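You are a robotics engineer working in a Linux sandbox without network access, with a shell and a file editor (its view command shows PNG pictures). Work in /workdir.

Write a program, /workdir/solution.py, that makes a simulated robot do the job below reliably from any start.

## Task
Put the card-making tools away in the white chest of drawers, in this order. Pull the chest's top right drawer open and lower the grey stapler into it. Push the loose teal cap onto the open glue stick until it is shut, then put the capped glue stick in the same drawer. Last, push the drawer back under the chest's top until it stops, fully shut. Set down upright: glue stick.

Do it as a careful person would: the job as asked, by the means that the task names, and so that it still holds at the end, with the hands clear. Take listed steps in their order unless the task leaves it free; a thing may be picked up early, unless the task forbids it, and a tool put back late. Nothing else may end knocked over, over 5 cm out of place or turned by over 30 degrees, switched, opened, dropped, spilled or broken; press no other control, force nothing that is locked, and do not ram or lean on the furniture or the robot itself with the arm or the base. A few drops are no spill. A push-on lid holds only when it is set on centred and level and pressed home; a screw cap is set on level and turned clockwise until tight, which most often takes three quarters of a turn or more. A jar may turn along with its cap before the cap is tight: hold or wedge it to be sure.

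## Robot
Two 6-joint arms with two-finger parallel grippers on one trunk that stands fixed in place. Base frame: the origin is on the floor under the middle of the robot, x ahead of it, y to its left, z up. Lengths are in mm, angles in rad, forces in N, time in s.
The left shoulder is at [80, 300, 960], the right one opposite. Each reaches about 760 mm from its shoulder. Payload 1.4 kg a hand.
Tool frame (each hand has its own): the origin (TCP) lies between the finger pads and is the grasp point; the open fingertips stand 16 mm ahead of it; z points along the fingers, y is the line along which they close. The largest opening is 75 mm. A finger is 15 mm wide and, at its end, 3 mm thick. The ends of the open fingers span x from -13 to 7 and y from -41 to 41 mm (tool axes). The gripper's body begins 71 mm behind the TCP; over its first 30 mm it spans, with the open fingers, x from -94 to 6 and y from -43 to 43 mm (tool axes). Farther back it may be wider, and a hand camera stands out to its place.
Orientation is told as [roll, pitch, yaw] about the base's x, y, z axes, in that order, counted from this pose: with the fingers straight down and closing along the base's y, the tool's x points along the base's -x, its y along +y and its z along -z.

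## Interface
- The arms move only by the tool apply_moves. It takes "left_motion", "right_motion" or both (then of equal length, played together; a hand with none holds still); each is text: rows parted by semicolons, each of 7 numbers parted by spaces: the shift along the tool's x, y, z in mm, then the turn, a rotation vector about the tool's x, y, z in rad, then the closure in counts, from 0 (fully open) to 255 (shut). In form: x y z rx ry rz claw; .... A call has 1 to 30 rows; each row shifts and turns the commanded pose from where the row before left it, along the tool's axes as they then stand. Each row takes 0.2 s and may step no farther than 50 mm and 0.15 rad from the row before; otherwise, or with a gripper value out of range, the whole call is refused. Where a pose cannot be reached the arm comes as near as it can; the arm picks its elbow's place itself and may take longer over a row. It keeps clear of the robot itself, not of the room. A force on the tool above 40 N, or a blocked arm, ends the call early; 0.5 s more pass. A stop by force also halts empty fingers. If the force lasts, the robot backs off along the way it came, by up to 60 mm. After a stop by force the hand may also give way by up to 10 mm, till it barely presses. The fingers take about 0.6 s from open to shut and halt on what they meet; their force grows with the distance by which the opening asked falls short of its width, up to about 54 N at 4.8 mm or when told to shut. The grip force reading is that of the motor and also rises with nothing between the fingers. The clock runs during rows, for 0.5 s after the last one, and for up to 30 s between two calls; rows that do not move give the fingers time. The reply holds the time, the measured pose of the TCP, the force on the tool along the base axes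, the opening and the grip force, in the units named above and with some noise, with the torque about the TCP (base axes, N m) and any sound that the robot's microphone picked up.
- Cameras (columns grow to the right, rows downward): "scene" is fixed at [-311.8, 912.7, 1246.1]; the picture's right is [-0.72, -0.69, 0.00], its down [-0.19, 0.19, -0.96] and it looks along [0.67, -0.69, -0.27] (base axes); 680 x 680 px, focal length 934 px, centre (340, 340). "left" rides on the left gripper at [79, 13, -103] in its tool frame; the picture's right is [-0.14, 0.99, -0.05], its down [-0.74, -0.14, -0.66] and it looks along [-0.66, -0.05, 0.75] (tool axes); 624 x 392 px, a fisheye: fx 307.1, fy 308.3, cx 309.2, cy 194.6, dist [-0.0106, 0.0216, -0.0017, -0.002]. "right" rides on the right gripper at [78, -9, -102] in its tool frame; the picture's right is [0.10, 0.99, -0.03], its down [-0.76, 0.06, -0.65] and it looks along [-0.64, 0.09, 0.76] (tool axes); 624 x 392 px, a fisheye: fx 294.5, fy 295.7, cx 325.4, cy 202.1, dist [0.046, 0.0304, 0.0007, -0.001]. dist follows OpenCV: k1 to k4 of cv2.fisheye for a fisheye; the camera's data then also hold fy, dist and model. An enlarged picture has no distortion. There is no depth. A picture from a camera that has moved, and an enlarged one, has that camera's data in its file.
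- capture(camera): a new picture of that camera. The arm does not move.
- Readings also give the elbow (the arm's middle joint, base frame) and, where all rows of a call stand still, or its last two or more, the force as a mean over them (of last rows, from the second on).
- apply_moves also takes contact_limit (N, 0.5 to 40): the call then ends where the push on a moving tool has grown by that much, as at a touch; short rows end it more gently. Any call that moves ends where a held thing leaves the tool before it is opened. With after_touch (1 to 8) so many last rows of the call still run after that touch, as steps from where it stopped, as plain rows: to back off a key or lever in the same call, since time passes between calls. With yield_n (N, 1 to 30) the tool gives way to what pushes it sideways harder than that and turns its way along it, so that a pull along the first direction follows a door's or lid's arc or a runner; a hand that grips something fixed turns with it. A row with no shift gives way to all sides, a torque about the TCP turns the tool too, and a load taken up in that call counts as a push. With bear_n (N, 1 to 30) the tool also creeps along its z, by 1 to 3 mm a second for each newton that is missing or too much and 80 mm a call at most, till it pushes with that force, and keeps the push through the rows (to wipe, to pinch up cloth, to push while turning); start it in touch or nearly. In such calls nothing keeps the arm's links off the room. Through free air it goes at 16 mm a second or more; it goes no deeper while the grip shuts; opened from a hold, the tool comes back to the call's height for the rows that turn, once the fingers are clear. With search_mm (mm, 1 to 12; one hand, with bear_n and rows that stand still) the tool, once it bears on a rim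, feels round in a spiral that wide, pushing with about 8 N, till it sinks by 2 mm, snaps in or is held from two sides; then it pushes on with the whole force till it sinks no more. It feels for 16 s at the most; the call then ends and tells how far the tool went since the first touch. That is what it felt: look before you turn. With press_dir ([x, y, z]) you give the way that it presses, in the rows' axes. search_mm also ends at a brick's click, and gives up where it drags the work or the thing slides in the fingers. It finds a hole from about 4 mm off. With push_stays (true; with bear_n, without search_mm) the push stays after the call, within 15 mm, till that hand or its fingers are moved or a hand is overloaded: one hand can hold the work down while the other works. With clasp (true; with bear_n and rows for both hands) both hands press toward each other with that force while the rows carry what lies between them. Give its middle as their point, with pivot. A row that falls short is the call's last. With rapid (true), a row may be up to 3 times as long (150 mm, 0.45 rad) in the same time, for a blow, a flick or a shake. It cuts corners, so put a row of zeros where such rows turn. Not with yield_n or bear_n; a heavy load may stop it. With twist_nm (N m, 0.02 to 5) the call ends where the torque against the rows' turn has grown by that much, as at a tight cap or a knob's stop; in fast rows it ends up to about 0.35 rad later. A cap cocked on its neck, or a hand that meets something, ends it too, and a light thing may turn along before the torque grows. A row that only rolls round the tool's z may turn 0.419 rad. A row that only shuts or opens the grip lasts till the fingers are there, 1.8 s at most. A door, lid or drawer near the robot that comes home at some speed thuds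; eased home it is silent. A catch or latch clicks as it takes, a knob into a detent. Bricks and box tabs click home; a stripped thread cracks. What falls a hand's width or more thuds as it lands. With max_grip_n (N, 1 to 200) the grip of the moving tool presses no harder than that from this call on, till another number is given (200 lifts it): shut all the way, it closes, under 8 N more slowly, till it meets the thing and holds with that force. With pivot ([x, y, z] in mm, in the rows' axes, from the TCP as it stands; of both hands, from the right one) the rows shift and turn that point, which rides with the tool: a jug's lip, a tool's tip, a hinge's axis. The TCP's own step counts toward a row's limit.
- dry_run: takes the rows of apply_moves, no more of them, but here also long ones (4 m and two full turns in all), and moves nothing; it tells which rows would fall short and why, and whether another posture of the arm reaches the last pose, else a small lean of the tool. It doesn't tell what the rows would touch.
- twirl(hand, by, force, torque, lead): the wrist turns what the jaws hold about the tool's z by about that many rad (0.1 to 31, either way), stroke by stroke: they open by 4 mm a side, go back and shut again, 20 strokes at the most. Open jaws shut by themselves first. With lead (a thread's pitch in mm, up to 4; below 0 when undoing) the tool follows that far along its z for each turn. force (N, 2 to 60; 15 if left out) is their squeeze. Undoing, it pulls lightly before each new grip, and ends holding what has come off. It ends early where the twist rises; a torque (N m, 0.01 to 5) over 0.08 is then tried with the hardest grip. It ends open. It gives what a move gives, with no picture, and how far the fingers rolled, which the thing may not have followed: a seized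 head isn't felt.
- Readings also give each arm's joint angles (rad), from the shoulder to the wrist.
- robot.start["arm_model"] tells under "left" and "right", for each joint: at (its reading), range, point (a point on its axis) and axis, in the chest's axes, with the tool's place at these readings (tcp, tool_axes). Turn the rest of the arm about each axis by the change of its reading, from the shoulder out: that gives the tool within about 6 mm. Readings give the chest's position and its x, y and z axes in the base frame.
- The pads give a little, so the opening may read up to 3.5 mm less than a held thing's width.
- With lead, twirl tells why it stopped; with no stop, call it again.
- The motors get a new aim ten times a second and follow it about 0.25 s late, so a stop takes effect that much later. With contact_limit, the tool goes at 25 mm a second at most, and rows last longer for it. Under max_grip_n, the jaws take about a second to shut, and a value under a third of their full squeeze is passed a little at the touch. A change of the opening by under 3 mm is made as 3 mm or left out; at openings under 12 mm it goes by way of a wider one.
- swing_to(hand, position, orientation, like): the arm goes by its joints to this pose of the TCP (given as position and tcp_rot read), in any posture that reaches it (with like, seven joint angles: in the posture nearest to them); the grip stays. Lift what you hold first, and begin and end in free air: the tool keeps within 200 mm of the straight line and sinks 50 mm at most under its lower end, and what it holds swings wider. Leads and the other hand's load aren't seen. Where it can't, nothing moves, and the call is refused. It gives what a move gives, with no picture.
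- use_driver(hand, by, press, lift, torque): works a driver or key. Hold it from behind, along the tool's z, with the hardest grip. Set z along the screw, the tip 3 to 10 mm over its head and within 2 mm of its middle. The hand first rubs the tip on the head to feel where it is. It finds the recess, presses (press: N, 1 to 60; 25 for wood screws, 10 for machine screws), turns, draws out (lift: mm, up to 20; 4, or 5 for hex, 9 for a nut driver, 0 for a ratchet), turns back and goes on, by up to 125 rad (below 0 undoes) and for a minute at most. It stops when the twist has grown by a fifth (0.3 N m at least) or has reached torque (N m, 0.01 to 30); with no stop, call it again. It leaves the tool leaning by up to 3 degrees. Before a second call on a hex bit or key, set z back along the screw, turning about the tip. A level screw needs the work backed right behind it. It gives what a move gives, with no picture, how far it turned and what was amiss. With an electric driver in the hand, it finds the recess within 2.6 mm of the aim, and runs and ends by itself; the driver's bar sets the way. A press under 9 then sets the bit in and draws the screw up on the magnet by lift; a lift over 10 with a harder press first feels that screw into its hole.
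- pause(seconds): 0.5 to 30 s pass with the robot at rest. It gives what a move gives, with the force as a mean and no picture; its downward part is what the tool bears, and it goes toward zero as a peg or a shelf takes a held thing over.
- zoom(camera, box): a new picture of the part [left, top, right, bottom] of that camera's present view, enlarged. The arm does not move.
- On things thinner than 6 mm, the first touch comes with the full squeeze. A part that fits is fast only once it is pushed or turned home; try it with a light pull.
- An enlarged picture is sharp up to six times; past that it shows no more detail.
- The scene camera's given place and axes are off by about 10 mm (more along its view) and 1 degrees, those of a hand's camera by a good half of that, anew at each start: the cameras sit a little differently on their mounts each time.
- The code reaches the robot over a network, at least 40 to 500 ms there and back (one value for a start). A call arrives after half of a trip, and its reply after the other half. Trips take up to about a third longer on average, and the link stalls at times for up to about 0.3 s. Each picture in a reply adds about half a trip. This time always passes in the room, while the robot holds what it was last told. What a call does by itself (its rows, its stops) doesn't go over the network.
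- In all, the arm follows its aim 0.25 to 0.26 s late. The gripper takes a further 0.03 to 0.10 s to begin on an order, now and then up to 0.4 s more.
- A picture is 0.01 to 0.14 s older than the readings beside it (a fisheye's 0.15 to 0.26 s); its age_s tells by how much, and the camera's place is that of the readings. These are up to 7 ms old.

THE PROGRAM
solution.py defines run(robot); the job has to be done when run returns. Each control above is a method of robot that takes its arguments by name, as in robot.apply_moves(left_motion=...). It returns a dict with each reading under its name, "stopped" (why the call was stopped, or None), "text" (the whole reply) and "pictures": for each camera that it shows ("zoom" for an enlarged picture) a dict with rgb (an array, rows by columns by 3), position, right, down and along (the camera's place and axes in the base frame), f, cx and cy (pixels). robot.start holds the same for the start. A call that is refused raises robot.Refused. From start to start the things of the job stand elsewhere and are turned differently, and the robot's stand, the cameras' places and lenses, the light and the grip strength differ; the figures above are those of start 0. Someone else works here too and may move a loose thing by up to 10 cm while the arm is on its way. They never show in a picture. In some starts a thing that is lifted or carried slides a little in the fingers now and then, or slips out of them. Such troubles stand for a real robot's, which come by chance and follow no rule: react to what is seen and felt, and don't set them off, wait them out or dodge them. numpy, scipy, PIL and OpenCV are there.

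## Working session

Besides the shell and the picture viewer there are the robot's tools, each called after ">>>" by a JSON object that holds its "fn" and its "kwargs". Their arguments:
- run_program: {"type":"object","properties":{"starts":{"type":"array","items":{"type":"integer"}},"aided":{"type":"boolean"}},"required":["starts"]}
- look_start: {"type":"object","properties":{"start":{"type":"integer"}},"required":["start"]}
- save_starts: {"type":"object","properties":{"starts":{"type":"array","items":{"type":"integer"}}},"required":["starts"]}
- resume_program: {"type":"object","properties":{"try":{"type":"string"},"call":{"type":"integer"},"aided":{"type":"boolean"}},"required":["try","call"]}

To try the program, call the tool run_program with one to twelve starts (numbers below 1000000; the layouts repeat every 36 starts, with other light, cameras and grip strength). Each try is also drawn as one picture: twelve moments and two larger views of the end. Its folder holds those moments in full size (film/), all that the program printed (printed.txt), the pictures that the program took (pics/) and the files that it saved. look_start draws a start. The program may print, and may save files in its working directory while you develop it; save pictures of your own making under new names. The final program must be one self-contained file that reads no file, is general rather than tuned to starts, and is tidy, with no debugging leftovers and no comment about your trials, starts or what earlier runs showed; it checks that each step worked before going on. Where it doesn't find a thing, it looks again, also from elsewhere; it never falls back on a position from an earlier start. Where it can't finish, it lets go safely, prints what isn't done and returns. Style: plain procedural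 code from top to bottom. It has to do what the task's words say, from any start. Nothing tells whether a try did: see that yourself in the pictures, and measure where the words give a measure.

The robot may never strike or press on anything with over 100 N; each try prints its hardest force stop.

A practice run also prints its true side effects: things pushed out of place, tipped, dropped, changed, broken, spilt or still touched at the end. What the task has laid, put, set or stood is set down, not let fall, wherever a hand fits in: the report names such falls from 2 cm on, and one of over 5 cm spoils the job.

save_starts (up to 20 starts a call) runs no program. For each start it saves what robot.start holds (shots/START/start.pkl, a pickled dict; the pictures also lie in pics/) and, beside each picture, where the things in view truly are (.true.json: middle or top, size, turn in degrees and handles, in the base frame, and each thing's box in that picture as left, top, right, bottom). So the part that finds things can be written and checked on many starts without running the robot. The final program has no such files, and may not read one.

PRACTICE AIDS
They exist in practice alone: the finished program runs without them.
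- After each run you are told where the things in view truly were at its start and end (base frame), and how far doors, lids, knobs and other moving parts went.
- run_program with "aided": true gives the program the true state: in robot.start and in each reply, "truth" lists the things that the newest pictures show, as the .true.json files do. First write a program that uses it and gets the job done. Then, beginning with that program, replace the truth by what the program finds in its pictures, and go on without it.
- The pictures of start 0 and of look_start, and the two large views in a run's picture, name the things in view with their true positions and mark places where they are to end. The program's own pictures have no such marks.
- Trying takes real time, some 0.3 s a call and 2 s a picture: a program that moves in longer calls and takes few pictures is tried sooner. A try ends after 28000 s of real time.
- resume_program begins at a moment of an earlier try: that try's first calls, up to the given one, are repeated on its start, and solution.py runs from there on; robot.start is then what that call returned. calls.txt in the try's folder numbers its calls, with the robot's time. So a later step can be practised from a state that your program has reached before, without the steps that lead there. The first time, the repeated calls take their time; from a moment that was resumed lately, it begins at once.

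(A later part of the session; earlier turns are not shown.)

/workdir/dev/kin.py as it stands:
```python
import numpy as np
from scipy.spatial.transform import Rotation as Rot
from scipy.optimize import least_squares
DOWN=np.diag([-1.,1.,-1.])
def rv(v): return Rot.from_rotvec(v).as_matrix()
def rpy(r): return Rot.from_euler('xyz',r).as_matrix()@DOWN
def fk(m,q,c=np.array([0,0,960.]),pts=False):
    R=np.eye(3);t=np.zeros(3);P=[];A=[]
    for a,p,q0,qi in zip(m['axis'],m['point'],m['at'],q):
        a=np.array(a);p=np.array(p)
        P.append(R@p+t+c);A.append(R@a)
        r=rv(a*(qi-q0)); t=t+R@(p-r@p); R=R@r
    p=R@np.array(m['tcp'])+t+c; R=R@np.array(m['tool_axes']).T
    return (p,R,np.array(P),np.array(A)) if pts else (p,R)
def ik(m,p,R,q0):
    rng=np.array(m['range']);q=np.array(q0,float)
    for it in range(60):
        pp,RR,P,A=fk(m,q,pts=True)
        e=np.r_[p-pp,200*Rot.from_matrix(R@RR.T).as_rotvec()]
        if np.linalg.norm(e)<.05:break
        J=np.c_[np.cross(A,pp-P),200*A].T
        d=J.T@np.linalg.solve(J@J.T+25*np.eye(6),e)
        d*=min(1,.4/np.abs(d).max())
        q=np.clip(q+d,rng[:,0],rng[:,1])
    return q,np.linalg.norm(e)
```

```bash
cd /workdir && cat src/d_plan.py src/e_job.py
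```

```text
# ---------------------------------------------------------------- keeping clear

# Balls that cover the hand: x, y, z in tool axes and radius. A finger's y counts from its pad.
FINGER_BALLS = np.array([[0, 0, 10, 7], [-3, 2, -2, 9], [-4, 6, -18, 11], [-25, 4, -22, 9], [-6, 9, -36, 14],
                         [-40, 6, -40, 11], [-7, 13, -55, 16], [-45, 8, -56, 13], [-80, 4, -58, 13]])
BODY_BALLS = np.array([[x, y, -86, 22] for x in (-13, -44, -75) for y in (-24, 0, 24)] + [
    [-44, 0, -125, 33], [-44, 0, -166, 40], [15, 0, -123, 12], [50, 0, -123, 14], [98, 0, -123, 30]])

# The top right drawer, from the middle of its bar, in the chest's axes: bar, front, walls and floor.
DRAWER_FLOOR = -50.0
DRAWER = [([-86, -7, -7], [86, 35, 7]), ([-177, 35, -84], [177, 55, 84]), ([-147, 55, -70], [147, 67, 57]),
          ([-147, 55, -70], [-134, 420, 57]), ([134, 55, -70], [147, 420, 57]), ([-147, 55, -70], [147, 420, DRAWER_FLOOR])]


def block(origin, axes, low, high, rounding=0.0):
    low, high = np.array(low, float), np.array(high, float)
    return origin + axes @ (low + high) / 2, axes, (high - low) / 2 - rounding, rounding


def height_of(thing):
    return STAPLER[2] if thing.bands is None else thing.bands[-1][1] * thing.size


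def block_of(thing):
    if thing.bands is None:
        return block(thing.foot, about(2, thing.yaw), STAPLER * [-0.5, -0.5, 0], STAPLER * [0.5, 0.5, 1])
    radius = 0.152 * thing.size
    return block(thing.foot, np.eye(3), [-radius, -radius, -9], [radius, radius, height_of(thing) + 6], radius)


def obstacles(job, but=()):
    """Blocks that the arm keeps off: its stand, the other hand, the chest and the space round it, the things."""
    chest = job.chest
    around = [([-370, 0, -25], [370, 900, 0]), ([-270, -34, -116], [-88, 0, -98]), ([-270, -34, -900], [270, 0, -270]),
              ([378, -900, -900], [900, 900, 900]), ([-900, -900, -900], [-385, 900, -50]),
              ([-900, 10, -900], [-400, 900, 115]), ([-900, 155, 345], [900, 900, 900])]
    around += [([-365, 8, -900], [365, 900, 0])] * ('drawer' not in but)
    blocks = [block(np.zeros(3), np.eye(3), [-150, -460, 845], [145, 460, 895]),
              block(*forward(job.idle_arm, job.idle_arm.goal)[:2], [-125, -75, -260], [150, 75, 45], 50)]
    blocks += [block(chest.origin, chest.axes, *corners) for corners in around + job.clutter]
    blocks += [block(bar_at(job, job.opened), chest.axes, *corners) for corners in DRAWER if 'drawer' not in but]
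    return blocks + [block_of(thing) for name, thing in job.things.items() if name not in but]


def bar_at(job, opened):
    return job.handle - np.multiply.outer(opened, job.chest.axes[:, 1])


def gap_to(blocks, points):
    """The distance from each point to the nearest block; below 0 inside one."""
    flat = points.reshape(-1, 3).T.astype(np.float32)
    gaps = np.full(flat.shape[1], np.inf, np.float32)
    for middle, axes, half, rounding in blocks:
        beyond = np.abs(np.float32(axes.T) @ flat - np.float32(middle @ axes)[:, None]) - np.float32(half)[:, None]
        gaps = np.minimum(gaps, np.sqrt((np.maximum(beyond, 0) ** 2).sum(0)) + np.minimum(beyond.max(0), 0) - float(rounding))
    return gaps.reshape(points.shape[:-1])


def clearance(arm, blocks, joints, opening, load=(), low=0.0):
    """The least gap between the blocks and the arm with its load (balls), for joint angles of any leading shape.

    The fingertips and the load may come nearer by low to what is under them.
    """
    fingers = np.repeat(FINGER_BALLS + [0, opening / 2, 0, 0], 2, axis=0)
    fingers[::2, 1] *= -1
    balls = np.vstack([*load, fingers, BODY_BALLS])
    tcp, tool, points, _ = forward(arm, joints)
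    hand = tcp[..., None, :] + balls[:, :3] @ tool.swapaxes(-1, -2)
    hand[..., :len(load) + 4, 2] += low
    forearm = np.linspace(points[..., 2, :], points[..., 3, :], 6, axis=-2)
    links = np.concatenate([forearm, points[..., 4:5, :]], -2)
    return np.minimum((gap_to(blocks, hand) - balls[:, 3]).min(-1), gap_to(blocks, links).min(-1) - 45)


def strain(arm, blocks, places, tools, opening, **held):
    """How hard each set of poses (along the last leading axis) is to take: 0 at ease, 1 barely, inf not at all."""
    joints, spare = inverse(arm, places, tools)
    gap = clearance(arm, blocks, joints, opening, **held)
    lacks = np.maximum([(0.3 - spare.min(-1)) / 0.25, (24 - gap.min(-1)) / 20], 0)
    return np.where(lacks.max(0) > 1, np.inf, (lacks ** 2).sum(0))


def cheapest(costs, what):
    if not np.isfinite(costs).any():
        raise NoRoom(f'the arm has no room to {what}')
    return costs.argmin()


def clear_way(arm, blocks, end, opening):
    """Joint angles from where the arm is to end, by way of as many random postures as it takes to keep clear."""
    ends = np.array([arm.goal, end])
    tightest = clearance(arm, blocks, ends, opening) - 3

    def is_clear(joints, margin):
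        away = np.linalg.norm(joints[:, None] - ends, axis=2)
        return clearance(arm, blocks, joints, opening) >= np.minimum((tightest + 2 * margin * away).min(1), margin)

    random = np.random.default_rng(0)
    for margin in (30, 18, 8):
        scatter = random.normal(size=(500, 6)) * random.uniform(0.03, 0.6, (500, 1))
        postures = np.linspace(*ends, 5)[random.choice([0, 0, 1, 2, 3, 4, 4], 500)] + scatter
        postures = np.clip(postures, arm.limits[0] + [0, 0, ELBOW_STRAIGHT, 0, 0, 0] + 0.08, arm.limits[1] - 0.08)
        postures = np.vstack([ends, postures[is_clear(postures, margin)]])
        lengths = np.linalg.norm(postures[:, None] - postures, axis=2) ** 1.3 + 0.05
        lengths[0, 1] = lengths[1, 0] = 0.01
        for _ in range(150):
            onward = dijkstra(lengths, indices=1, return_predecessors=True)[1]
            legs, at = [], 0
            while onward[at] >= 0:
                legs.append(between(arm, postures[at], postures[onward[at]], 20))
                if not is_clear(legs[-1], margin).all():
                    lengths[at, onward[at]] = lengths[onward[at], at] = np.inf
                    break
                at = onward[at]
            if at == 1:
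                return np.vstack(legs)
    raise NoRoom('there is no clear way for the arm')


def travel(job, place, tool):
    """Take the empty hand to a pose."""
    arm = job.arm
    end, spare = inverse(arm, place, tool)
    if spare < 0:
        raise Failed('a place is out of reach')
    follow(arm, clear_way(arm, obstacles(job), end, float(reading(arm, 'grip_width'))), rest=2)


def azimuth(arm, place):
    return np.arctan2(place[..., 1] - arm.points[0, 1], place[..., 0] - arm.points[0, 0])


def level(angle):
    return np.stack([np.cos(angle), np.sin(angle), np.zeros_like(angle)], -1)


def choices(*spans):
    return grid(*spans).reshape(-1, len(spans)).T


# ---------------------------------------------------------------- looking round

# Hand poses for a look round: reach from the arm's base, height, tilt, spin and lean.
SURVEY = [(270, 1040, 0.25, 0, 0), (320, 1120, 0.5, 0.3, 0), (230, 1015, 0.15, -0.35, 0.2), (310, 1050, 0.35, -0.7, -0.15),
          (270, 1070, 0.3, 0, -0.35), (220, 1020, 0.25, 0.6, 0), (310, 1080, 0.4, 0.5, 0.35), (260, 1015, 0.15, 0, 0.3),
          (280, 1110, 0.45, -0.4, 0.1), (300, 1020, 0.3, -0.6, 0), (270, 1030, 0.2, 0, 0), (310, 1070, 0.4, -0.2, 0.4)]


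def likely_sides(robot):
    """Both arms' names; first that of the arm beside which the scene camera shows more teal."""
    picture = robot.start['pictures']['scene']
    view = SimpleNamespace(rgb=picture['rgb'], dist=None, focal=np.full(2, picture['f']),
                           centre=np.array([picture['cx'], picture['cy']]))
    add_colour_maps(view, white_of(view.rgb))
    teal = view.teal > 0.2
    rays = sight_lines(view, np.argwhere(teal)[:, ::-1]) @ camera_axes(picture).T
    points = picture['position'] + rays * (860 - picture['position'][2]) / np.minimum(rays[:, 2:], -0.001)
    near = (np.abs(points[:, 1]) > 300) & (np.hypot(points[:, 0] - 60, np.abs(points[:, 1]) - 300) < 850)
    vote = (np.sign(points[:, 1]) * (view.teal[teal] - 0.2))[near].sum()
    return ['left', 'right'] if vote >= 0 else ['right', 'left']


def raise_hand(arm, height, tilt):
    """Lift the hand and draw it in toward its shoulder."""
    place = forward(arm, arm.goal)[0]
    angle = azimuth(arm, place)
    if place[2] < 950:
        glide(arm, np.r_[place[:2], 975], attitude(angle, 0.3), 20)
    glide(arm, arm.points[0] * [1, 1, 0] + 245 * level(angle) + height * UP, attitude(angle, tilt), 20)


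def look_round(arm, shift):
    """Take pictures from varied poses over this arm's side."""
    raise_hand(arm, 1015, 0.4)
    views = []
    angles = np.linspace(1.35, -0.15, len(SURVEY)) if arm.side == 'left' else np.linspace(0, -1.35, len(SURVEY))
    for angle, (reach, height, tilt, spin, lean) in zip(angles + shift, SURVEY):
        place = arm.points[0] * [1, 1, 0] + reach * level(angle) + height * UP
        follow(arm, between(arm, arm.goal, inverse(arm, place, attitude(angle, tilt, spin, lean))[0]), rest=2)
        views.append(look(arm))
    return views


def look_at(job, point, back=125, turns=(-0.5, 0.5)):
    """Views of a point, with the fingers about back mm from it and the hand turned by about each of the angles."""
    arm, views = job.arm, []
    skew, tilt, away = choices(np.arange(-1.5, 1.51, 0.25), np.arange(-0.3, 1.01, 0.1), [back, back + 40, back + 90])
    tools = attitude(azimuth(arm, point) + skew, tilt)
    places = point + 30 * tools[..., 0] - away[:, None] * tools[..., 2]
    costs = strain(arm, obstacles(job), places[:, None], tools[:, None], 75) + np.abs(tilt - 0.2) + (away - back) / 200
    if reading(arm, 'grip_width') < 70:
        grip(arm, 75)
    for wanted in turns:
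        best = cheapest(costs + 2 * np.abs(skew - wanted), 'look')
        travel(job, places[best], tools[best])
        views.append(look(arm))
    return views


def sight(job, name, views, floor):
    """Find a thing among the places of floor and note where it is. True if it is found."""
    if name == 'stapler':
        found = find_stapler(views, floor)
        if found is not None:
            job.things[name] = SimpleNamespace(bands=None, foot=found[0], yaw=np.arctan2(*found[1][1::-1]))
    else:
        found = find_round(views, BANDS[name], floor, job.sizes)
        if found is not None:
            job.things[name] = SimpleNamespace(bands=BANDS[name], foot=found[:3], size=found[3])
    return found is not None


BANDS = {'glue stick': OPEN_STICK, 'cap': CAP, 'capped glue stick': SHUT_STICK}


def locate(job, name):
    """Look afresh for a thing on the top: where it last was, then all along the top. Notes the others too."""
    spots = [(job.things[name].foot + 25 * UP, 125)] if name in job.things else []
    spots += [(in_room(job.chest, [x, 110, 25]), 190) for x in (-240, -80, 120)]
    for point, back in spots:
        job.views = look_at(job, point, back)
        if name in [other for other in job.on_top if sight(job, other, job.views, top_grid(job.chest))]:
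            return job.things[name]
    raise Failed(f'the {name} is not to be seen')


def survey(job):
    """Choose the arm, calibrate it, and find the chest, its handle and the things on it."""
    arms = [new_arm(job.robot, side) for side in likely_sides(job.robot)]
    for (job.arm, job.idle_arm), shift in ((arms, 0), (arms, 0.25), (arms[::-1], 0)):
        arm = job.arm
        views = look_round(arm, shift)
        agree = calibrate(arm, views)
        arm.goal = arm.told + arm.offsets - arm.lead
        job.chest = find_chest(arm, views) if agree else None
        if job.chest and [name for name in ('glue stick', 'cap') if sight(job, name, views, top_grid(job.chest) + 3 * UP)]:
            break
    else:
        raise Failed('the chest is not to be seen')
    job.chest.origin[2] = np.mean([thing.foot[2] for thing in job.things.values()])
    sight(job, 'stapler', views, top_grid(job.chest))
    job.handle = in_room(job.chest, HANDLE)
    job.opened = drawer_opening(views, job.chest, job.handle, (-10, 340)) or 0.0
    job.survey = views
    raise_hand(job.idle_arm, 1140, 0.9)


# ---------------------------------------------------------------- the drawer

WIDE_OPEN = 240.0


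def on_drawer(job, touch, opened, back=0.0, up=0.0):
    """The hand's pose at the drawer. touch: the TCP's place from the bar, the tilt, the slants when shut and open."""
    place, tilt, slant, last_slant = touch
    tool = job.chest.axes @ attitude(0.0, tilt, 0.0, slant + (last_slant - slant) * opened / WIDE_OPEN)
    return bar_at(job, opened) + place @ job.chest.axes.T - back * tool[..., 2] + up * UP, tool


def strain_on_drawer(job, touch, stages, opening):
    places, tools = (np.stack(part, 1) for part in zip(*[on_drawer(job, touch, *stage) for stage in stages]))
    return strain(job.arm, obstacles(job, but=['drawer']), places, tools, opening)


def slide_drawer(job, touch, goal, most):
    """Move the drawer in short steps, pushing as much harder as the hand lags, up to most N. Returns the hardest push."""
    arm, outward = job.arm, -job.chest.axes[:, 1]
    way = np.sign(goal - job.opened)
    forces = [0.0]
    for _ in range(50):
        job.opened = (pose_now(arm)[0] - on_drawer(job, touch, 0.0)[0]) @ outward
        note('slide', forces[-1], job.opened, miss(arm) @ job.chest.axes, reading(arm, 'ft_force') @ job.chest.axes, reading(arm, 'grip_width'), truly(job, 'top right craft chest drawer'))  # DEV
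        if way * (goal - job.opened) < 2 or forces[-1] >= most:
            break
        forces.append(np.clip(forces[-1] + np.clip(0.2 * way * miss(arm) @ outward - 0.3, -3, 3), 0, most))
        ahead = job.opened + way * min(20, abs(goal - job.opened) + 3)
        glide(arm, *on_drawer(job, touch, ahead), 7, push=way * forces[-1] * outward)
    relax(arm)
    return max(forces)


def measure_drawer(job):
    """See how far the drawer is open: from near where its bar should be, else from farther off."""
    for back in (110, 200):
        opened = drawer_opening(look_at(job, bar_at(job, job.opened), back), job.chest, job.handle, (-10, 340))
        if opened is not None:
            job.opened = opened
            return
    raise Failed("the drawer's handle is not to be seen")


def pull_drawer(job):
    """Take the bar from the side, the fingers slanted toward the chest, and pull as far as the arm has room."""
    arm = job.arm
    aside, tilt, slant, goal = choices([0, 35], np.arange(-0.4, 0.75, 0.1), np.arange(0.6, 1.25, 0.1), WIDE_OPEN - np.arange(0, 111, 10))
    touch = np.outer(aside, [1, 0, 0]) + [0, -2, 2], tilt, slant, slant
    stages = [(job.opened, 32), (job.opened,), (goal / 2,), (goal,), (goal, 32), (goal, 32, 60), (goal, 32, 120)]
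    costs = 2 * strain_on_drawer(job, touch, stages, 34) + np.abs(slant - 1.1) / 3 + np.abs(tilt) / 3 + aside / 300
    best = cheapest(costs - goal / 200 - (goal > WIDE_OPEN - 25) / 2, 'pull the drawer')
    touch = [part[best] for part in touch]
    note('pull', costs[best], *touch, goal[best])  # DEV
    grip(arm, 34)
    travel(job, *on_drawer(job, touch, job.opened, 32))
    glide(arm, *on_drawer(job, touch, job.opened), 8)
    settle(arm)
    if 6 < grip(arm, 0) < 20:
        job.drawer_force = slide_drawer(job, touch, goal[best], 30)
    grip(arm, 34)
    glide(arm, *on_drawer(job, touch, job.opened, 32))
    glide(arm, *on_drawer(job, touch, job.opened, 32, 120 * (job.opened > 100)))


def shove_drawer(job, goal, most):
    """Move the drawer with the shut fingers: inward by its face, outward by the back of its front."""
    arm, way = job.arm, np.sign(goal - job.opened)
    aside, tilt = choices(np.arange(-100, 101, 20), np.arange(-0.4, 0.85, 0.1))
    place, slants, away = ([0, 20, 50], (1.0, 0.45), (30, 0)) if way < 0 else ([0, 76, 50], (-0.1, -0.1), (0, 75))
    touch = np.outer(aside, [1, 0, 0]) + place, tilt, *slants
    first, last = np.array([job.opened, max(goal, 0)]) - 14 * way
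    stages = [(first, 0, 75), (first,), ((first + last) / 2,), (max(goal, 0) + 10,), (last, *away)]
    best = cheapest(strain_on_drawer(job, touch, stages, 0) + np.abs(aside) / 200 + np.abs(tilt) / 2, 'move the drawer')
    touch = touch[0][best], tilt[best], *slants
    note('shove', *touch, strain_on_drawer(job, (touch[0][None], tilt[best:best + 1], *slants), stages, 0))  # DEV
    grip(arm, 0)
    travel(job, *on_drawer(job, touch, first, *((0, 75) if job.opened > 80 else away)))
    glide(arm, *on_drawer(job, touch, first))
    slide_drawer(job, touch, goal, most)
    glide(arm, *on_drawer(job, touch, job.opened - 20 * way))
    glide(arm, *on_drawer(job, touch, job.opened - 20 * way, *away))


def open_drawer(job):
    if job.opened < 110:
        pull_drawer(job)
    if 110 <= job.opened < WIDE_OPEN - 35:
        measure_drawer(job)
        shove_drawer(job, WIDE_OPEN - 25, 30)
    measure_drawer(job)
    return job.opened > WIDE_OPEN - 45


def shut_drawer(job):
    try:
        shove_drawer(job, -30, min(job.drawer_force + 8, 26))
        job.drawer_force = 26
    except NoRoom:
        shove_drawer(job, 0.7 * job.opened, 26)
    measure_drawer(job)
    return job.opened < 5
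```

```bash
cd /workdir && cat src/f_move.py src/g_cap.py; cat src/dev_note.py; cat dev/e9.py
```

```text
# ---------------------------------------------------------------- planning to move a thing

TILTS = np.arange(0, 1.01, 0.1)
LIFT = 25.0


def hold_height(thing):
    """How far over its foot a thing is gripped."""
    return 32.0 if thing.bands is None else thing.size * {CAP: 0.27, OPEN_STICK: 0.53, SHUT_STICK: 0.92}[thing.bands]


def width_of(thing):
    return STAPLER[1] if thing.bands is None else 0.3 * thing.size


def load_of(thing, tilt):
    """Balls, in tool axes, that cover a thing held at this tilt."""
    radius = width_of(thing) / 2
    along = np.linspace(-1, 1, 7) * (STAPLER[0] / 2 - radius + 3) if thing.bands is None else [0]
    middles = grid(along, [0], np.linspace(radius, height_of(thing) - radius, 3) - hold_height(thing)).reshape(-1, 3)
    return np.c_[middles @ attitude(0.0, tilt), np.full(len(middles), radius)]


def over(thing, foot, tools):
    """The TCP's place from which the fingers, still clear of a thing, point at where it is gripped."""
    return foot + hold_height(thing) * UP - (height_of(thing) - hold_height(thing) + 38) * tools[..., 2]


def above(job, thing, feet):
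    """The TCP's place straight over a thing, clear of it and of the chest's top."""
    height = np.maximum(feet[..., 2:] + height_of(thing) + 32, job.chest.origin[2] + hold_height(thing) + LIFT)
    return feet * [1, 1, 0] + height * UP


def ways_to_take(job, name, opening):
    """For each of the tilts: the cost of the best grasp, and its tool axes."""
    thing = job.things[name]
    if thing.bands is None:
        tilt, end, skew, lean = choices(TILTS, [0, np.pi], np.arange(-0.6, 0.61, 0.15), [-0.2, 0, 0.2])
        heading, costs = thing.yaw + end + skew, 3 * np.abs(skew) + 3 * np.abs(lean)
    else:
        tilt, skew, lean = choices(TILTS, np.arange(-1.5, 1.51, 0.15), [0])
        heading, costs = azimuth(job.arm, thing.foot) + skew, skew ** 2 / 4
    tools = attitude(heading, tilt, 0.0, lean)
    place = thing.foot + hold_height(thing) * UP
    places = np.stack(np.broadcast_arrays(over(thing, thing.foot, tools), place, place + LIFT * UP), 1)
    costs = (costs + strain(job.arm, obstacles(job, [name]), places, tools[:, None], opening, low=18)).reshape(len(TILTS), -1)
    return costs.min(1), tools.reshape(len(TILTS), -1, 3, 3)[range(len(TILTS)), costs.argmin(1)]


def way_to_put(job, name, tilt, spots, costs):
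    """The cost of the best way to set a thing, held at this tilt, on one of the spots; that spot; the tool axes."""
    thing, blocks = job.things[name], obstacles(job, [name])
    load = load_of(thing, tilt)
    number, skew = choices(range(len(spots)), np.arange(-1.6, 1.61, 0.1 if thing.bands is None else 0.4))
    feet, costs = spots[number.astype(int)], costs[number.astype(int)] + skew ** 2 / 10
    tools = attitude(azimuth(job.arm, feet) + skew, tilt)
    place = feet + hold_height(thing) * UP
    places = np.linspace(place, above(job, thing, feet), 4, axis=1)
    balls = places[:, :, None] + 18 * UP + (load[:, :3] @ tools.swapaxes(1, 2))[:, None]
    fits = np.isfinite(costs) & ((gap_to(blocks, balls) - load[:, 3]).min((1, 2)) > 8)
    costs[~fits] = np.inf
    if fits.any():
        costs[fits] += strain(job.arm, blocks, places[fits], tools[fits, None], width_of(thing) + 16, load=load, low=18)
    return costs.min(), feet[costs.argmin()], tools[costs.argmin()]


def plan_grasp(job, name, cost_after):
    """The tool axes and the tilt of the grasp that costs least, together with what follows."""
    takes, tools = ways_to_take(job, name, min(75, width_of(job.things[name]) + 32))
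    takes += (TILTS - 0.2) ** 2
    totals = np.full(len(TILTS), np.inf)
    for k in takes.argsort():
        if takes[k] < totals.min():
            totals[k] = takes[k] + cost_after(TILTS[k])
    best = cheapest(totals, f'move the {name}')
    note('move', name, TILTS[best], takes[best], totals[best])  # DEV
    return tools[best], TILTS[best]


def spots_in_drawer(job):
    spots = grid(np.arange(-104, 105, 13), np.arange(90, job.opened, 10), [DRAWER_FLOOR]).reshape(-1, 3)
    return bar_at(job, job.opened) + spots @ job.chest.axes.T


def unevenness(views, spots):
    """By how much the colour changes round each spot: much where something lies there or the spot isn't seen."""
    ring = np.vstack([[0, 0, 0], 21 * level(np.arange(8) * np.pi / 4)])
    colours = agreed([shown_at(view, cv2.blur(view.blue, (5, 5)), spots[:, None] + ring) for view in views], least=1)
    return np.nan_to_num(np.ptp(colours, axis=1), nan=0.2)


def places_in_drawer(job, name):
    """Spots in the open drawer and their costs: the stapler goes in the middle, the stick on an even patch."""
    spots = spots_in_drawer(job)
    across = np.abs((spots - job.handle) @ job.chest.axes[:, 0])
    if name == 'stapler':
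        return spots, across / 100
    views = look_at(job, spots.mean(0), 170)
    return spots, 8 * unevenness(views, spots) - across / 200


def places_on_top(job, name):
    """Spots on the chest's top and their costs: low where it is even, near the arm and away from all else."""
    spots = in_room(job.chest, grid(np.arange(-320, 300, 20), np.arange(40, 200, 20), [0]).reshape(-1, 3))
    costs = 4 * unevenness(job.survey, spots) + awkwardness(job, name, spots)
    costs += np.linalg.norm(spots - job.things[name].foot, axis=1) / 600
    best = costs.argsort()[:40]
    return spots[best], costs[best]


def awkwardness(job, name, feet):
    """How hard it is to work on a round thing that stands there; from 1 on it had better be moved."""
    reach = np.linalg.norm((feet - job.arm.points[0])[..., :2], axis=-1)
    gap = gap_to([block_of(thing) for other, thing in job.things.items() if other != name], feet + 20 * UP)
    depth = on_chest(job.chest, feet)[..., 1]
    return np.maximum([(reach - 420) / 120, (330 - reach) / 60, (100 - gap) / 50, (depth - 80) / 40], 0).sum(0)


# ---------------------------------------------------------------- moving a thing

def take(job, name, cost_after):
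    """Grip a thing and lift it a little. cost_after(tilt) tells how well a tilt of the hand suits what follows."""
    arm = job.arm
    for _ in range(4):
        planned = locate(job, name)
        tool, tilt = plan_grasp(job, name, cost_after)
        travel(job, over(planned, planned.foot, tool), tool)
        settle(arm)
        if is_in_place(job, name):
            break
    else:
        raise Failed(f'the {name} does not keep still')
    thing = job.things[name]
    place = thing.foot + hold_height(thing) * UP
    grip(arm, width_of(thing) + 32)
    glide(arm, place, tool, 8)
    settle(arm)
    note('before grip', miss(arm), truly(job, *TRUE_NAMES))  # DEV
    here, axes = pose_now(arm)
    width = grip(arm, 0, 20 if 'stick' in name else 200)
    note('gripped', width, miss(arm))  # DEV
    if abs(width - width_of(thing)) > 9:
        raise Failed(f'the fingers missed the {name}')
    job.held = SimpleNamespace(name=name, tilt=tilt, foot=(thing.foot - here) @ axes * [1, 0, 1])
    glide(arm, place + LIFT * UP, tool, 5, push=WEIGHTS.get(name, 0.2) * UP)
    settle(arm, 4)


TRUE_NAMES = 'stapler', 'glue stick', 'glue stick cap'  # DEV
WEIGHTS = {'stapler': 2.6, 'cap': 0.0}


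def is_in_place(job, name):
    """Whether a new view, from where the hand is, shows the thing where it was last seen."""
    thing = job.things[name]
    floor = thing.foot + grid(*[np.arange(-120, 121, 3)] * 2, [0])[:, :, 0]
    found = sight(job, name, [look(job.arm)], floor)
    shift = np.linalg.norm((job.things[name].foot - thing.foot)[:2])
    job.things[name] = thing
    note('in place', found, shift)  # DEV
    return found and shift < (14 if thing.bands is None else 8)


def heading_of(tool):
    return np.arctan2(-tool[0, 1], tool[1, 1])


def stance(arm, place, tool):
    """A pose as its place, its heading's angle from straight outward, and its lean."""
    return np.r_[place, np.angle(np.exp(1j * (heading_of(tool) - azimuth(arm, place)))), np.arcsin(tool[2, 1])]


def carry(job, foot, tool):
    """Carry the held thing to over a spot: upright, by way of one more place, and as low as the way is clear."""
    arm, name, tilt = job.arm, job.held.name, job.held.tilt
    thing = job.things[name]
    start = stance(arm, *forward(arm, arm.goal)[:2])
    end = stance(arm, np.r_[foot[:2], max(foot[2], job.chest.origin[2]) + hold_height(thing) + LIFT], tool)
    x, y, rise, share = choices(*[np.arange(-150, 151, 50)] * 2, [0, 35, 60, 95], [0.15, 0.5, 0.85])
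    first, via = np.tile(start, (len(x), 1)), start + share[:, None] * (end - start)
    first[:, 2] += rise
    via[:, :3] = np.c_[via[:, 0] + x, via[:, 1] + y, np.maximum(first[:, 2], end[2])]
    last = np.where([0, 0, 1, 0, 0], via, end)
    stages = np.concatenate([np.linspace(first, via, 10, axis=1), np.linspace(via, last, 10, axis=1)[:, 1:]], 1)
    tools = attitude(azimuth(arm, stages) + stages[..., 3], tilt, 0.0, stages[..., 4])
    costs = strain(arm, obstacles(job, [name]), stages[..., :3], tools, width_of(thing), load=load_of(thing, tilt))
    best = cheapest(2 * costs + np.hypot(x, y) / 500 + rise / 150 + np.abs(share - 0.5) / 10, f'carry the {name}')
    note('carry', costs[best], x[best], y[best], rise[best], share[best])  # DEV
    path = [[arm.goal]]
    for place, axes in [*zip(stages[best, :, :3], tools[best]), (end[:3], tool)]:
        path.append(straight(arm, path[-1][-1], place, axes, 16))
    follow(arm, np.vstack(path))


def put(job, spots, costs):
    """Carry the held thing to the best of the spots, lower it till it stands, let go and rise."""
    arm, name = job.arm, job.held.name
    thing = job.things[name]
    cost, foot, tool = way_to_put(job, name, job.held.tilt, spots, costs)
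    cheapest(np.array([cost]), f'set the {name} down')
    note('put', cost, (foot - bar_at(job, job.opened)) @ job.chest.axes, heading_of(job.chest.axes.T @ tool))  # DEV
    carry(job, foot, tool)
    settle(arm, 4)
    place = foot + hold_height(thing) * UP
    glide(arm, place + 14 * UP, tool, 9)
    settle(arm)
    glide(arm, place - 7 * UP, tool, 3, push=-1.0 * UP, rest=2)
    note('down', miss(arm), truly(job, *TRUE_NAMES))  # DEV
    relax(arm)
    grip(arm, width_of(thing) + 16)
    job.held, arm.sag = None, np.zeros(6)
    thing.foot, thing.yaw = foot, heading_of(tool)
    glide(arm, above(job, thing, foot), tool, 9)
    note('left', truly(job, *TRUE_NAMES))  # DEV


def move(job, name, spots, costs):
    take(job, name, lambda tilt: way_to_put(job, name, tilt, spots, costs)[0])
    put(job, spots, costs)


# ---------------------------------------------------------------- capping the glue stick

SHOULDER, SEAT = OPEN_STICK[2][1], OPEN_STICK[2][0]  # the top and the foot of the stick's neck


def way_to_cap(job, tilt):
    """The cost of the best way to bring the cap down on the stick at this tilt, and its tool axes."""
    stick, skew = job.things['glue stick'], np.arange(-0.8, 0.81, 0.2)
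    tools = attitude(azimuth(job.arm, stick.foot) + skew, tilt)
    places = stick.foot + np.outer(hold_height(job.things['cap']) + np.array([SEAT * stick.size, stick.size + LIFT]), UP)
    costs = strain(job.arm, obstacles(job, ['glue stick', 'cap']), places, tools[:, None], 45) + skew ** 2 + 2 * (tilt - 0.25) ** 2
    return costs.min(), tools[costs.argmin()]


def cap_over_stick(values, view):
    """The outlines of the stick and the cap. Values: the stick's foot, the cap's mouth, their size, the cap's slope."""
    return round_outline(OPEN_STICK)(np.r_[values[:3], values[6], 0, 0], view) + round_outline(CAP)(values[3:], view)


def line_up(job, tool, aim):
    """Bring the cap's mouth to just over the stick, off its middle by aim, by close views that show both.

    Returns the TCP's place that the hand is told for the mouth to be level with the stick's top, and the mouth in tool axes.
    """
    arm, stick = job.arm, job.things['glue stick']
    drift = np.zeros(3)
    for attempt in range(6):
        view = look_closely(arm, stick.foot + 0.8 * stick.size * UP, 1.7 * stick.size)
        view.free[:] = 1
        place, axes = tool_in(arm, view)
        start = np.r_[stick.foot, place + axes @ job.held.foot, stick.size, 0, 0]
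        values, seen = fit_outline([view], cap_over_stick, start, [3, 3, 1.5, 3, 3, 3, 2, 0.04, 0.04], (7, 4, 2, 1, 0.7))
        top, mouth = values[:3] + values[6] * UP + aim, (values[3:6] - place) @ axes
        off = (values[3:6] - top) * [1, 1, 0]
        job.log.append((view, start, values, arm.reply.get('truth')))  # DEV
        note('line up', seen, off @ about(2, heading_of(tool)), values[5] - top[2], 'true', true_off(job, tool), values - start)  # DEV
        if seen < 0.5:
            raise Failed('the cap and the glue stick are not seen together')
        if attempt and np.linalg.norm(off) < 0.6 + 0.3 * attempt:
            break
        drift += 0.7 * (top + 7 * UP - values[3:6]) * (attempt > 0)
        glide(arm, top + 16 * UP + drift - tool @ mouth, tool, 8, rest=0)
        glide(arm, top + 7 * UP + drift - tool @ mouth, tool, 3)
    stick.foot, stick.size = values[:3], values[6]
    return forward(arm, arm.goal)[0] - (values[5] - top[2]) * UP, mouth


def true_off(job, tool):  # DEV
    T = {t['name']: t for t in job.arm.reply.get('truth', [])}  # DEV
    if 'glue stick' not in T or 'glue stick cap' not in T: return ''  # DEV
    c, g = T['glue stick cap'], T['glue stick']  # DEV
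    return np.r_[(np.array(c['centre']) - g['centre']) @ about(2, heading_of(tool)), c['tilt'], g['tilt']].round(1)  # DEV


def depth_of(job, mouth):
    """How far the cap's mouth is under the stick's top, as a share of the stick's height."""
    stick, (place, axes) = job.things['glue stick'], pose_now(job.arm)
    return 1 - (place + axes @ mouth - stick.foot)[2] / stick.size


def wiggle(arm, place, tool, mouth):
    """Rock the cap round its mouth, which also goes round in a small circle, so that it slips over the neck."""
    angle = np.linspace(0, 4 * np.pi, 25)[1:]
    aside = level(angle) * np.clip(np.minimum(angle, 4 * np.pi - angle) / 2, 0, 1)[:, None]
    tools = turn(0.07 * np.cross(aside, UP)) @ tool
    follow(arm, inverse(arm, place + tool @ mouth + 4 * aside - tools @ mouth, tools)[0], rest=2)


def set_cap_on(job, tool):
    """Slide the cap over the glue and the neck. Returns the TCP's place and the mouth in tool axes."""
    arm, stick = job.arm, job.things['glue stick']
    for aim in (0, -2.5, 2.5, 0):
        place, mouth = line_up(job, tool, aim * level(heading_of(tool)))
        down = place - 0.25 * stick.size * UP
        glide(arm, place - 0.16 * stick.size * UP, tool, 3)
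        note('lowered', depth_of(job, mouth), true_off(job, tool), reading(arm, 'ft_force'))  # DEV
        for _ in range(4 if depth_of(job, mouth) > 0.06 else 0):
            wiggle(arm, down, tool, mouth)
            note('wiggled', depth_of(job, mouth), true_off(job, tool), reading(arm, 'ft_force'))  # DEV
            if depth_of(job, mouth) > 1 - SHOULDER + 0.055:
                return down, mouth
        glide(arm, place + LIFT * UP, tool, 5)
    raise Failed('the cap does not go onto the glue stick')


def press_cap(job, place, tool):
    """Push straight down, a little harder at each step, and follow the cap as it sinks."""
    arm = job.arm
    try:
        for force in np.arange(3, 31, 3):
            place = np.r_[place[:2], pose_now(arm)[0][2]]
            follow(arm, np.linspace(arm.goal, inverse(arm, place, tool)[0], 4)[1:], push=-force * UP)
            note('press', force, miss(arm), true_off(job, tool), reading(arm, 'ft_force'))  # DEV
    except Failed:
        if force < 20:
            raise


def cap_stick(job):
    arm = job.arm
    for name in ('glue stick', 'cap'):
        if awkwardness(job, name, locate(job, name).foot) > 1.5:
            move(job, name, *places_on_top(job, name))
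            locate(job, name)
    take(job, 'cap', lambda tilt: way_to_cap(job, tilt)[0])
    stick, tool = job.things['glue stick'], way_to_cap(job, job.held.tilt)[1]
    carry(job, stick.foot + stick.size * UP, tool)
    place, mouth = set_cap_on(job, tool)
    press_cap(job, place, tool)
    place[2] = (stick.foot + SEAT * stick.size * UP - tool @ mouth)[2] - 3
    follow(arm, np.linspace(arm.goal, inverse(arm, place, tool)[0], 14), push=np.zeros(3))
    note('pressed', depth_of(job, mouth), true_off(job, tool))  # DEV
    relax(arm)
    grip(arm, width_of(stick) + 20)
    job.held = None
    stick.bands = SHUT_STICK
    glide(arm, over(stick, stick.foot, tool), tool, 9)
    job.things = {'stapler': job.things['stapler'], 'capped glue stick': stick}
    job.on_top = ['capped glue stick']
    return True


def stow(job, name):
    move(job, name, *places_in_drawer(job, name))
    job.on_top.remove(name)
    return True


def note(*things):  # DEV
    text = ' '.join(np.array2string(np.asarray(t), precision=2, suppress_small=True, max_line_width=300) if isinstance(t, (np.ndarray, float, np.floating)) else str(t) for t in things)  # DEV
    if globals().get('OFFLINE'): print(text)  # DEV
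    else: open('notes.txt', 'a').write(text + '\n')  # DEV
def truly(job, *names):  # DEV
    T = {t['name']: t for t in job.arm.reply.get('truth', [])}  # DEV
    return ' '.join(str(T[n]['now']) if 'now' in T[n] else str([int(v) for v in T[n]['centre']] + [T[n]['tilt']]) for n in names if n in T)  # DEV


import pickle
def run(robot):
    job=SimpleNamespace(robot=robot,things={},clutter=[],sizes=(78,85,92),on_top=['stapler','glue stick','cap'],held=None,drawer_force=26,log=[])
    try:
        survey(job);note('open',open_drawer(job),job.opened,truly(job,'top right craft chest drawer'))
        stow(job,'stapler');cap_stick(job);stow(job,'capped glue stick');note('shut',shut_drawer(job),job.opened)
    except Failed as e:print('FAILED',e);note('FAILED',e)
    job.arm.robot=job.robot=job.idle_arm.robot=None;job.survey=None;pickle.dump(job,open('log.pkl','wb'))
```

```bash
cd /workdir && cat dev/t25.py dev/load.py dev/util.py dev/sheet.py; ls runs/014_start42 runs/014_start42/pics | head -80; cat runs/014_start42/notes.txt | cut -c1-200 | tail -30
```

```text
from load import *
import load
N=[];load.note=lambda *a:N.append(a)
ims=[]
def test(tag,n,views,c):
    h,F=frame(n);T=truth(n)['stapler'];tr=(np.array(T['centre'])-h)@F+HANDLE;G=top_grid(c);N.clear();t=time.time()
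    r=find_stapler(views,G);t=time.time()-t
    if r is None:print(tag,'NONE',N);return
    out=(tag,(on_chest(c,r[:3])-tr)[:2]@about(2,np.radians(T['yaw'])-c.yaw)[:2,:2],round((np.degrees(r[3]-c.yaw+np.arctan2(F[1,0],F[0,0]))-T['yaw']+90)%180-90),'%.2f %.2f'%(N[0][1],N[1][2]),'%.1fs'%t)
    keep=[v.black for v in views]
    for v in views:
        P=r[:3]+grid([-85,85],[-28,28],[-3,60]).reshape(-1,3)@about(2,r[3]).T;P=np.vstack([np.linspace(a,b,9) for a in P for b in P]);v.black=cv2.fillConvexPoly(v.black.copy(),cv2.convexHull(project(v,P).astype(np.int32)),0)
    N.clear();find_stapler(views,G);print(*out,'2nd %.2f'%N[0][1],'%.2f'%N[-1][-1] if len(N)>1 else '')
    for v,b in zip(views,keep):v.black=b
if __name__=='__main__':
  for n in SV:
    arm,views=calibrated(n);c=pickle.load(open(f'/workdir/dev/chest{n}.pkl','rb'));s,k,_=pickle.load(open(f'/workdir/dev/things{n}.pkl','rb'));c.origin[2]=s[2]
    test(n,n,views,c);ims.append(np.hstack([draw(views[4],k=1),(np.dstack([views[4].black]*3)*255).astype(np.uint8)]))
  for d,n,ks in (('014_start55',55,[(96,99),(96,),(99,)]),('014_start42',42,[(114,116),(121,123),(116,)])):
    job,V=run_views(d)
    for k in ks:test(k,n,[V[i] for i in k],job.chest)
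  sheet(ims,3,620)
from util import *
import time
OFFLINE=True
for f in sorted(glob.glob('/workdir/src/*.py')): exec(compile(open(f).read(),f,'exec'))
SV=[1,2,5,8,9,13,15,20,22,25,26,46]
def survey_log(n,run='007'):
    L=pickle.load(open(f'/workdir/runs/{run}_start{n}/log.pkl','rb'))
    side=[list(r['pictures'])[0] for t,r in L if t=='v'][0]
    arm=new_arm(SimpleNamespace(start=L[0][1]),side)
    return arm,[as_view(arm,r['pictures'][side]) for t,r in L if t=='v']
def calibrated(n):
    f=f'/workdir/dev/cal{n}.pkl'
    if not os.path.exists(f):
        arm,views=survey_log(n);calibrate(arm,views);pickle.dump((arm,views),open(f,'wb'))
    arm,views=pickle.load(open(f,"rb"))
    arm.white=white_of([v.rgb for v in views])
    for v in views: add_colour_maps(v,arm.white)
    return arm,views
def draw(v,pts=(),k=2,col=(255,0,0),im=None,r=1,gain=1.3):
    if im is None: im=cv2.resize(np.clip(v.rgb*gain,0,255).astype(np.uint8),None,fx=k,fy=k,interpolation=cv2.INTER_CUBIC)
    if len(pts):
      for p in project(v,np.reshape(pts,(-1,3))):
        if abs(p).max()<5000:cv2.circle(im,tuple(np.round(((p+.5)*k-.5)*16).astype(int).tolist()),int(r*16),col,-1,cv2.LINE_AA,4)
    return im
def run_views(d,zoom=False):
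    from PIL import Image
    d='/workdir/runs/'+d;job=pickle.load(open(d+'/log.pkl','rb'));arm=job.arm;arm.reply=dict(arm.reply);arm.reply[arm.side+'_grip_width']=75;V={}
    for f in sorted(glob.glob(d+'/pics/*_%s.png'%('zoom' if zoom else arm.side))):
        p=json.load(open(f[:-4]+'.json'));p={k:np.array(v) if isinstance(v,list) else v for k,v in p.items()};p['rgb']=np.array(Image.open(f).convert('RGB'))
        V[int(os.path.basename(f)[:3])]=as_view(arm,p)
    return job,V
import pickle,json,glob,os,sys,numpy as np,cv2
sys.path.insert(0,'/workdir/dev')
from kin import *
from sheet import sheet
np.set_printoptions(precision=2,suppress=True,linewidth=170)
def start(i): return pickle.load(open(f'/workdir/shots/{i}/start.pkl','rb'))
def truth(i):
    T={}
    if not os.path.exists(f'/workdir/shots/{i}/start.pkl'): i=i%36 if i%36!=3 else 39
    for f in glob.glob(f'/workdir/shots/{i}/pics/*.true.json'):
        for t in json.load(open(f))['things']: T[t['name']]=t
    return T
def frame(i):
    """origin at handle; columns: right, inward, up"""
    T=truth(i);d=T['top right craft chest drawer']
    h=np.array(d['handles'][0])
    if 'top left craft chest drawer' in T:
        l=T['top left craft chest drawer'];u=h-l['handles'][0]+np.array(d['centre'])-l['centre']
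    else: u=np.cross([0,0,1],d['axis'])
    u=u/np.linalg.norm(u)
    return h,np.c_[u,np.cross([0,0,1],u),[0,0,1]]
def camR(c): return np.c_[c['right'],c['down'],c['along']]
def ray(c,px):
    d=camR(c)@np.array([(px[0]-c['cx'])/c['f'],(px[1]-c['cy'])/c['f'],1]);return np.array(c['position']),d/np.linalg.norm(d)
def tri(rays):
    A=sum(np.eye(3)-np.outer(d,d) for o,d in rays);b=sum((np.eye(3)-np.outer(d,d))@o for o,d in rays)
    x=np.linalg.solve(A,b);return x,[round(np.linalg.norm(np.cross(x-o,d)),1) for o,d in rays]
ALL=[i if i!=3 else 39 for i in range(36)]
import sys,os
from PIL import Image, ImageDraw
def sheet(files,n,w,name='/workdir/v.png'):
    ims=[Image.open(f).convert('RGB') if isinstance(f,str) else Image.fromarray(f) for f in files]
    ims=[im.resize((w,int(im.height*w/im.width)),Image.LANCZOS) for im in ims]
    hs=[max(im.height for im in ims[i:i+n]) for i in range(0,len(ims),n)]
    S=Image.new('RGB',(n*w,sum(hs)))
    for k,im in enumerate(ims):
        if isinstance(files[k],str): ImageDraw.Draw(im).text((3,3),os.path.basename(files[k])[:-4],fill=(255,255,0),font_size=14)
        S.paste(im,((k%n)*w,sum(hs[:k//n])))
    S.save(name)
if __name__=='__main__': sheet(sys.argv[3:],int(sys.argv[1]),int(sys.argv[2]))
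runs/014_start42:
calls.txt
film
film.png
log.pkl
notes.txt
pics
printed.txt
solution.py

runs/014_start42/pics:
000_left.json
000_left.png
000_right.json
000_right.png
000_scene.json
000_scene.png
005_right.json
005_right.png
007_right.json
007_right.png
010_right.json
010_right.png
012_right.json
012_right.png
015_right.json
015_right.png
017_right.json
017_right.png
020_right.json
020_right.png
022_right.json
022_right.png
024_right.json
024_right.png
027_right.json
027_right.png
029_right.json
029_right.png
032_right.json
032_right.png
065_right.json
065_right.png
068_right.json
068_right.png
087_right.json
087_right.png
089_right.json
089_right.png
092_right.json
092_right.png
094_right.json
094_right.png
097_right.json
097_right.png
099_right.json
099_right.png
103_right.json
103_right.png
105_right.json
105_right.png
108_right.json
108_right.png
111_right.json
111_right.png
114_right.json
114_right.png
116_right.json
116_right.png
119_right.json
119_right.png
121_right.json
121_right.png
123_right.json
123_right.png
126_right.json
126_right.png
slide 8.59 195.13 [ 2.3  -5.55  3.91] [ 0.69 12.3  -1.5 ] 0. 187.4
slide 9.4 215.15 [2.46 0.02 3.92] [ 0.9 11.1 -1.6] 0. 207.1
bar 219.5 -0. -0.
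bar 207.5 0.1 -0.
open True 207.5 207.1
stapler 0.65 [ 164.34 -721.25  850.81] [-0.71 -0.71  0.  ]
round 4 0.4 [ 531.31 -554.03  850.23   87.35    0.      0.  ] 0.91
round 1 0.32 [ 520.8  -481.7   849.06   84.06    0.      0.  ] 1.
move stapler 0.2 0.05 0.42
stapler 0.5
in place False 0.
stapler 1.07 [ 372.37 -636.74  850.81] [ 0.12 -0.99  0.  ]
round 4 0.4 [ 532.84 -554.58  850.77   87.55   -0.      0.  ] 0.99
round 1 0.35 [ 516.39 -483.39  852.35   81.28   -0.      0.  ] 1.
move stapler 0.2 0.06 0.44
stapler 0.53 [ 369.37 -681.74  850.81] [-0.37  0.93  0.  ]
in place True 45.1
stapler 0.62 [ 164.34 -721.25  850.81] [-0.71 -0.71  0.  ]
round 4 0.38 [ 532.04 -553.76  850.09   87.56    0.      0.  ] 0.93
round 1 0.3 [ 521.06 -481.34  849.5    84.      0.      0.  ] 1.
move stapler 0.2 0.05 0.42
stapler 0.5
in place False 0.
stapler 1.07 [ 372.37 -636.74  850.81] [ 0.12 -0.99  0.  ]
round 4 0.38 [ 530.32 -554.95  851.26   86.69   -0.      0.  ] 0.99
round 1 0.36 [ 515.9  -483.37  852.1    81.21   -0.     -0.  ] 1.
move stapler 0.2 0.06 0.44
stapler 0.53 [ 372.37 -678.74  850.81] [-0.37  0.93  0.  ]
in place True 42.
FAILED the stapler does not keep still
```

```bash
cd /workdir && cat dev/t18.py dev/fake.py dev/t23.py
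```

```text
from load import *
def true_job(i):
    T=truth(i);h,F=frame(i);side='left' if h[1]>0 else 'right'
    job=SimpleNamespace(arm=new_arm(SimpleNamespace(start=start(i)),side),things={},opened=0.,handle=h,clutter=[])
    job.chest=chest_at([*(h-F@HANDLE),np.arctan2(F[1,0],F[0,0]),735]);z=job.chest.origin[2]
    f=lambda n:np.r_[T[n]['centre'][:2],z] if n in T else h+F@[-445,82,107];H=T['glue stick']['size'][2]/1.047
    job.things={'stapler':SimpleNamespace(bands=None,foot=f('stapler'),yaw=np.radians(T['stapler']['yaw'])),'glue stick':SimpleNamespace(bands=OPEN_STICK,foot=f('glue stick'),size=H),'cap':SimpleNamespace(bands=CAP,foot=f('glue stick cap'),size=H)}
    job.idle_arm=new_arm(SimpleNamespace(start=start(i)),'left' if side=='right' else 'right')
    for a,z,t in ((job.arm,1015,.4),(job.idle_arm,1140,.9)):
        p,R=forward(a,a.goal)[:2]
        if p[2]<z-15:
            path=straight(a,a.goal,np.r_[p[:2],z],attitude(azimuth(a,p),t),20)
            if path is None:print('NO RAISE',i,a.side)
            else:a.goal=path[-1]
    return job
if __name__=='__main__':
  for i in (0,1,4,14,9,25,5,6,12,15,17,18,20,21,23,26,28):
    t=time.time();print(i,end=' ');plan_pull(true_job(i))
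  print(time.time()-t)
"""offline stand-in: motions succeed exactly"""
from t18 import *
import load
def _follow(arm,path,push=None,rest=1):arm.goal=np.array(path[-1]);arm.rows=getattr(arm,'rows',0)+len(path);arm.trace=getattr(arm,'trace',[])+[np.array(path)]
def _grip(arm,o,force=200):
    arm.reply=dict(arm.reply);arm.reply[arm.side+'_grip_width']=o;return o or getattr(arm,'fakew',12)
load.follow=_follow;load.grip=_grip;load.joints_now=lambda a:a.goal;load.look=lambda a:None
def fake_job(i):
    j=true_job(i);load.drawer_opening=lambda *a:max(j.opened,0);j.drawer_force=10;j.on_top=list(j.things);look_round(j.arm,0);return j
from fake import *
N=[];load.note=lambda *a:N.append(' '.join(str(np.round(x,1)) if not isinstance(x,str) else x for x in a[:2 if a[0]=='put' else 9])) if a[0] in('move','put','carry') else None
load.locate=lambda job,name:(look_at(job,job.things[name].foot+25*UP),job.things[name])[1];load.is_in_place=lambda *a:True
def un(v,S):
    b=(S-bar_at(j,j.opened))@j.chest.axes
    return np.where(b[:,2]<0,.25*(abs(abs(b[:,0])-73)<21),.4*(b[:,0]>-170))
load.unevenness=un
for i in (ALL[int(sys.argv[1])::2] if len(sys.argv)==2 else map(int,sys.argv[1:])):
    j=fake_job(i);t=time.time();N.clear();j.survey=None
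    try:
        open_drawer(j);j.opened-=6;j.arm.fakew=38;move(j,'stapler',*places_in_drawer(j,'stapler'));j.arm.fakew=26
        for n in ('glue stick','cap'):
            a=awkwardness(j,n,j.things[n].foot)
            if a>1.5:move(j,n,*places_on_top(j,n));N[-3:]=[N[-3]+' awk %.1f>%.1f'%(a,awkwardness(j,n,j.things[n].foot))]
        take(j,"cap",lambda t:way_to_cap(j,t)[0]);st=j.things["glue stick"];carry(j,st.foot+st.size*UP,way_to_cap(j,j.held.tilt)[1])
        del j.things['cap'];j.things['glue stick'].bands=SHUT_STICK;move(j,'glue stick',*places_in_drawer(j,'glue stick'))
        shut_drawer(j) or shut_drawer(j)
    except Failed as e:N.append('FAILED '+str(e))
    print(i,'|'.join(N).replace('move ','').replace('glue ','').replace('.0 ',' ').replace('. ',' ').replace(' -50.','').replace(' 0 0 0 0.5','').replace('|carry 0|','|'),round(time.time()-t),j.arm.rows,flush=True)
```

```bash
cd /workdir/dev && sed -i "s/  for n in SV:/  for n in ([25,26,46] if len(sys.argv)>1 else [s for s in SV if s!=22]):/" t25.py && timeout 500 python t25.py x 2>&1 | tail -20
```

```text
25 [5.8  8.23] 0 0.83 0.97 1.1s 2nd 0.44 0.89
26 [ 0.24 -4.31] 1 0.66 0.97 1.2s 2nd 0.40 
46 [ 6.3  -3.52] 0 0.79 0.96 1.2s 2nd 0.46 0.82
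(96, 99) [-0.7   3.82] 1 0.76 0.98 0.8s 2nd 0.40 
(96,) [-0.43  2.25] 1 0.65 1.00 0.8s 2nd 0.43 0.75
(99,) [-0.3   4.26] 0 0.73 0.96 0.8s 2nd 0.40 
(114, 116) [-0.63  3.21] -1 0.78 1.00 0.8s 2nd 0.40 
(121, 123) [0.2  6.84] 0 0.76 1.00 0.8s 2nd 0.52 0.87
(116,) [-3.82  3.28] -1 0.73 0.95 0.8s 2nd 0.42 0.40
```

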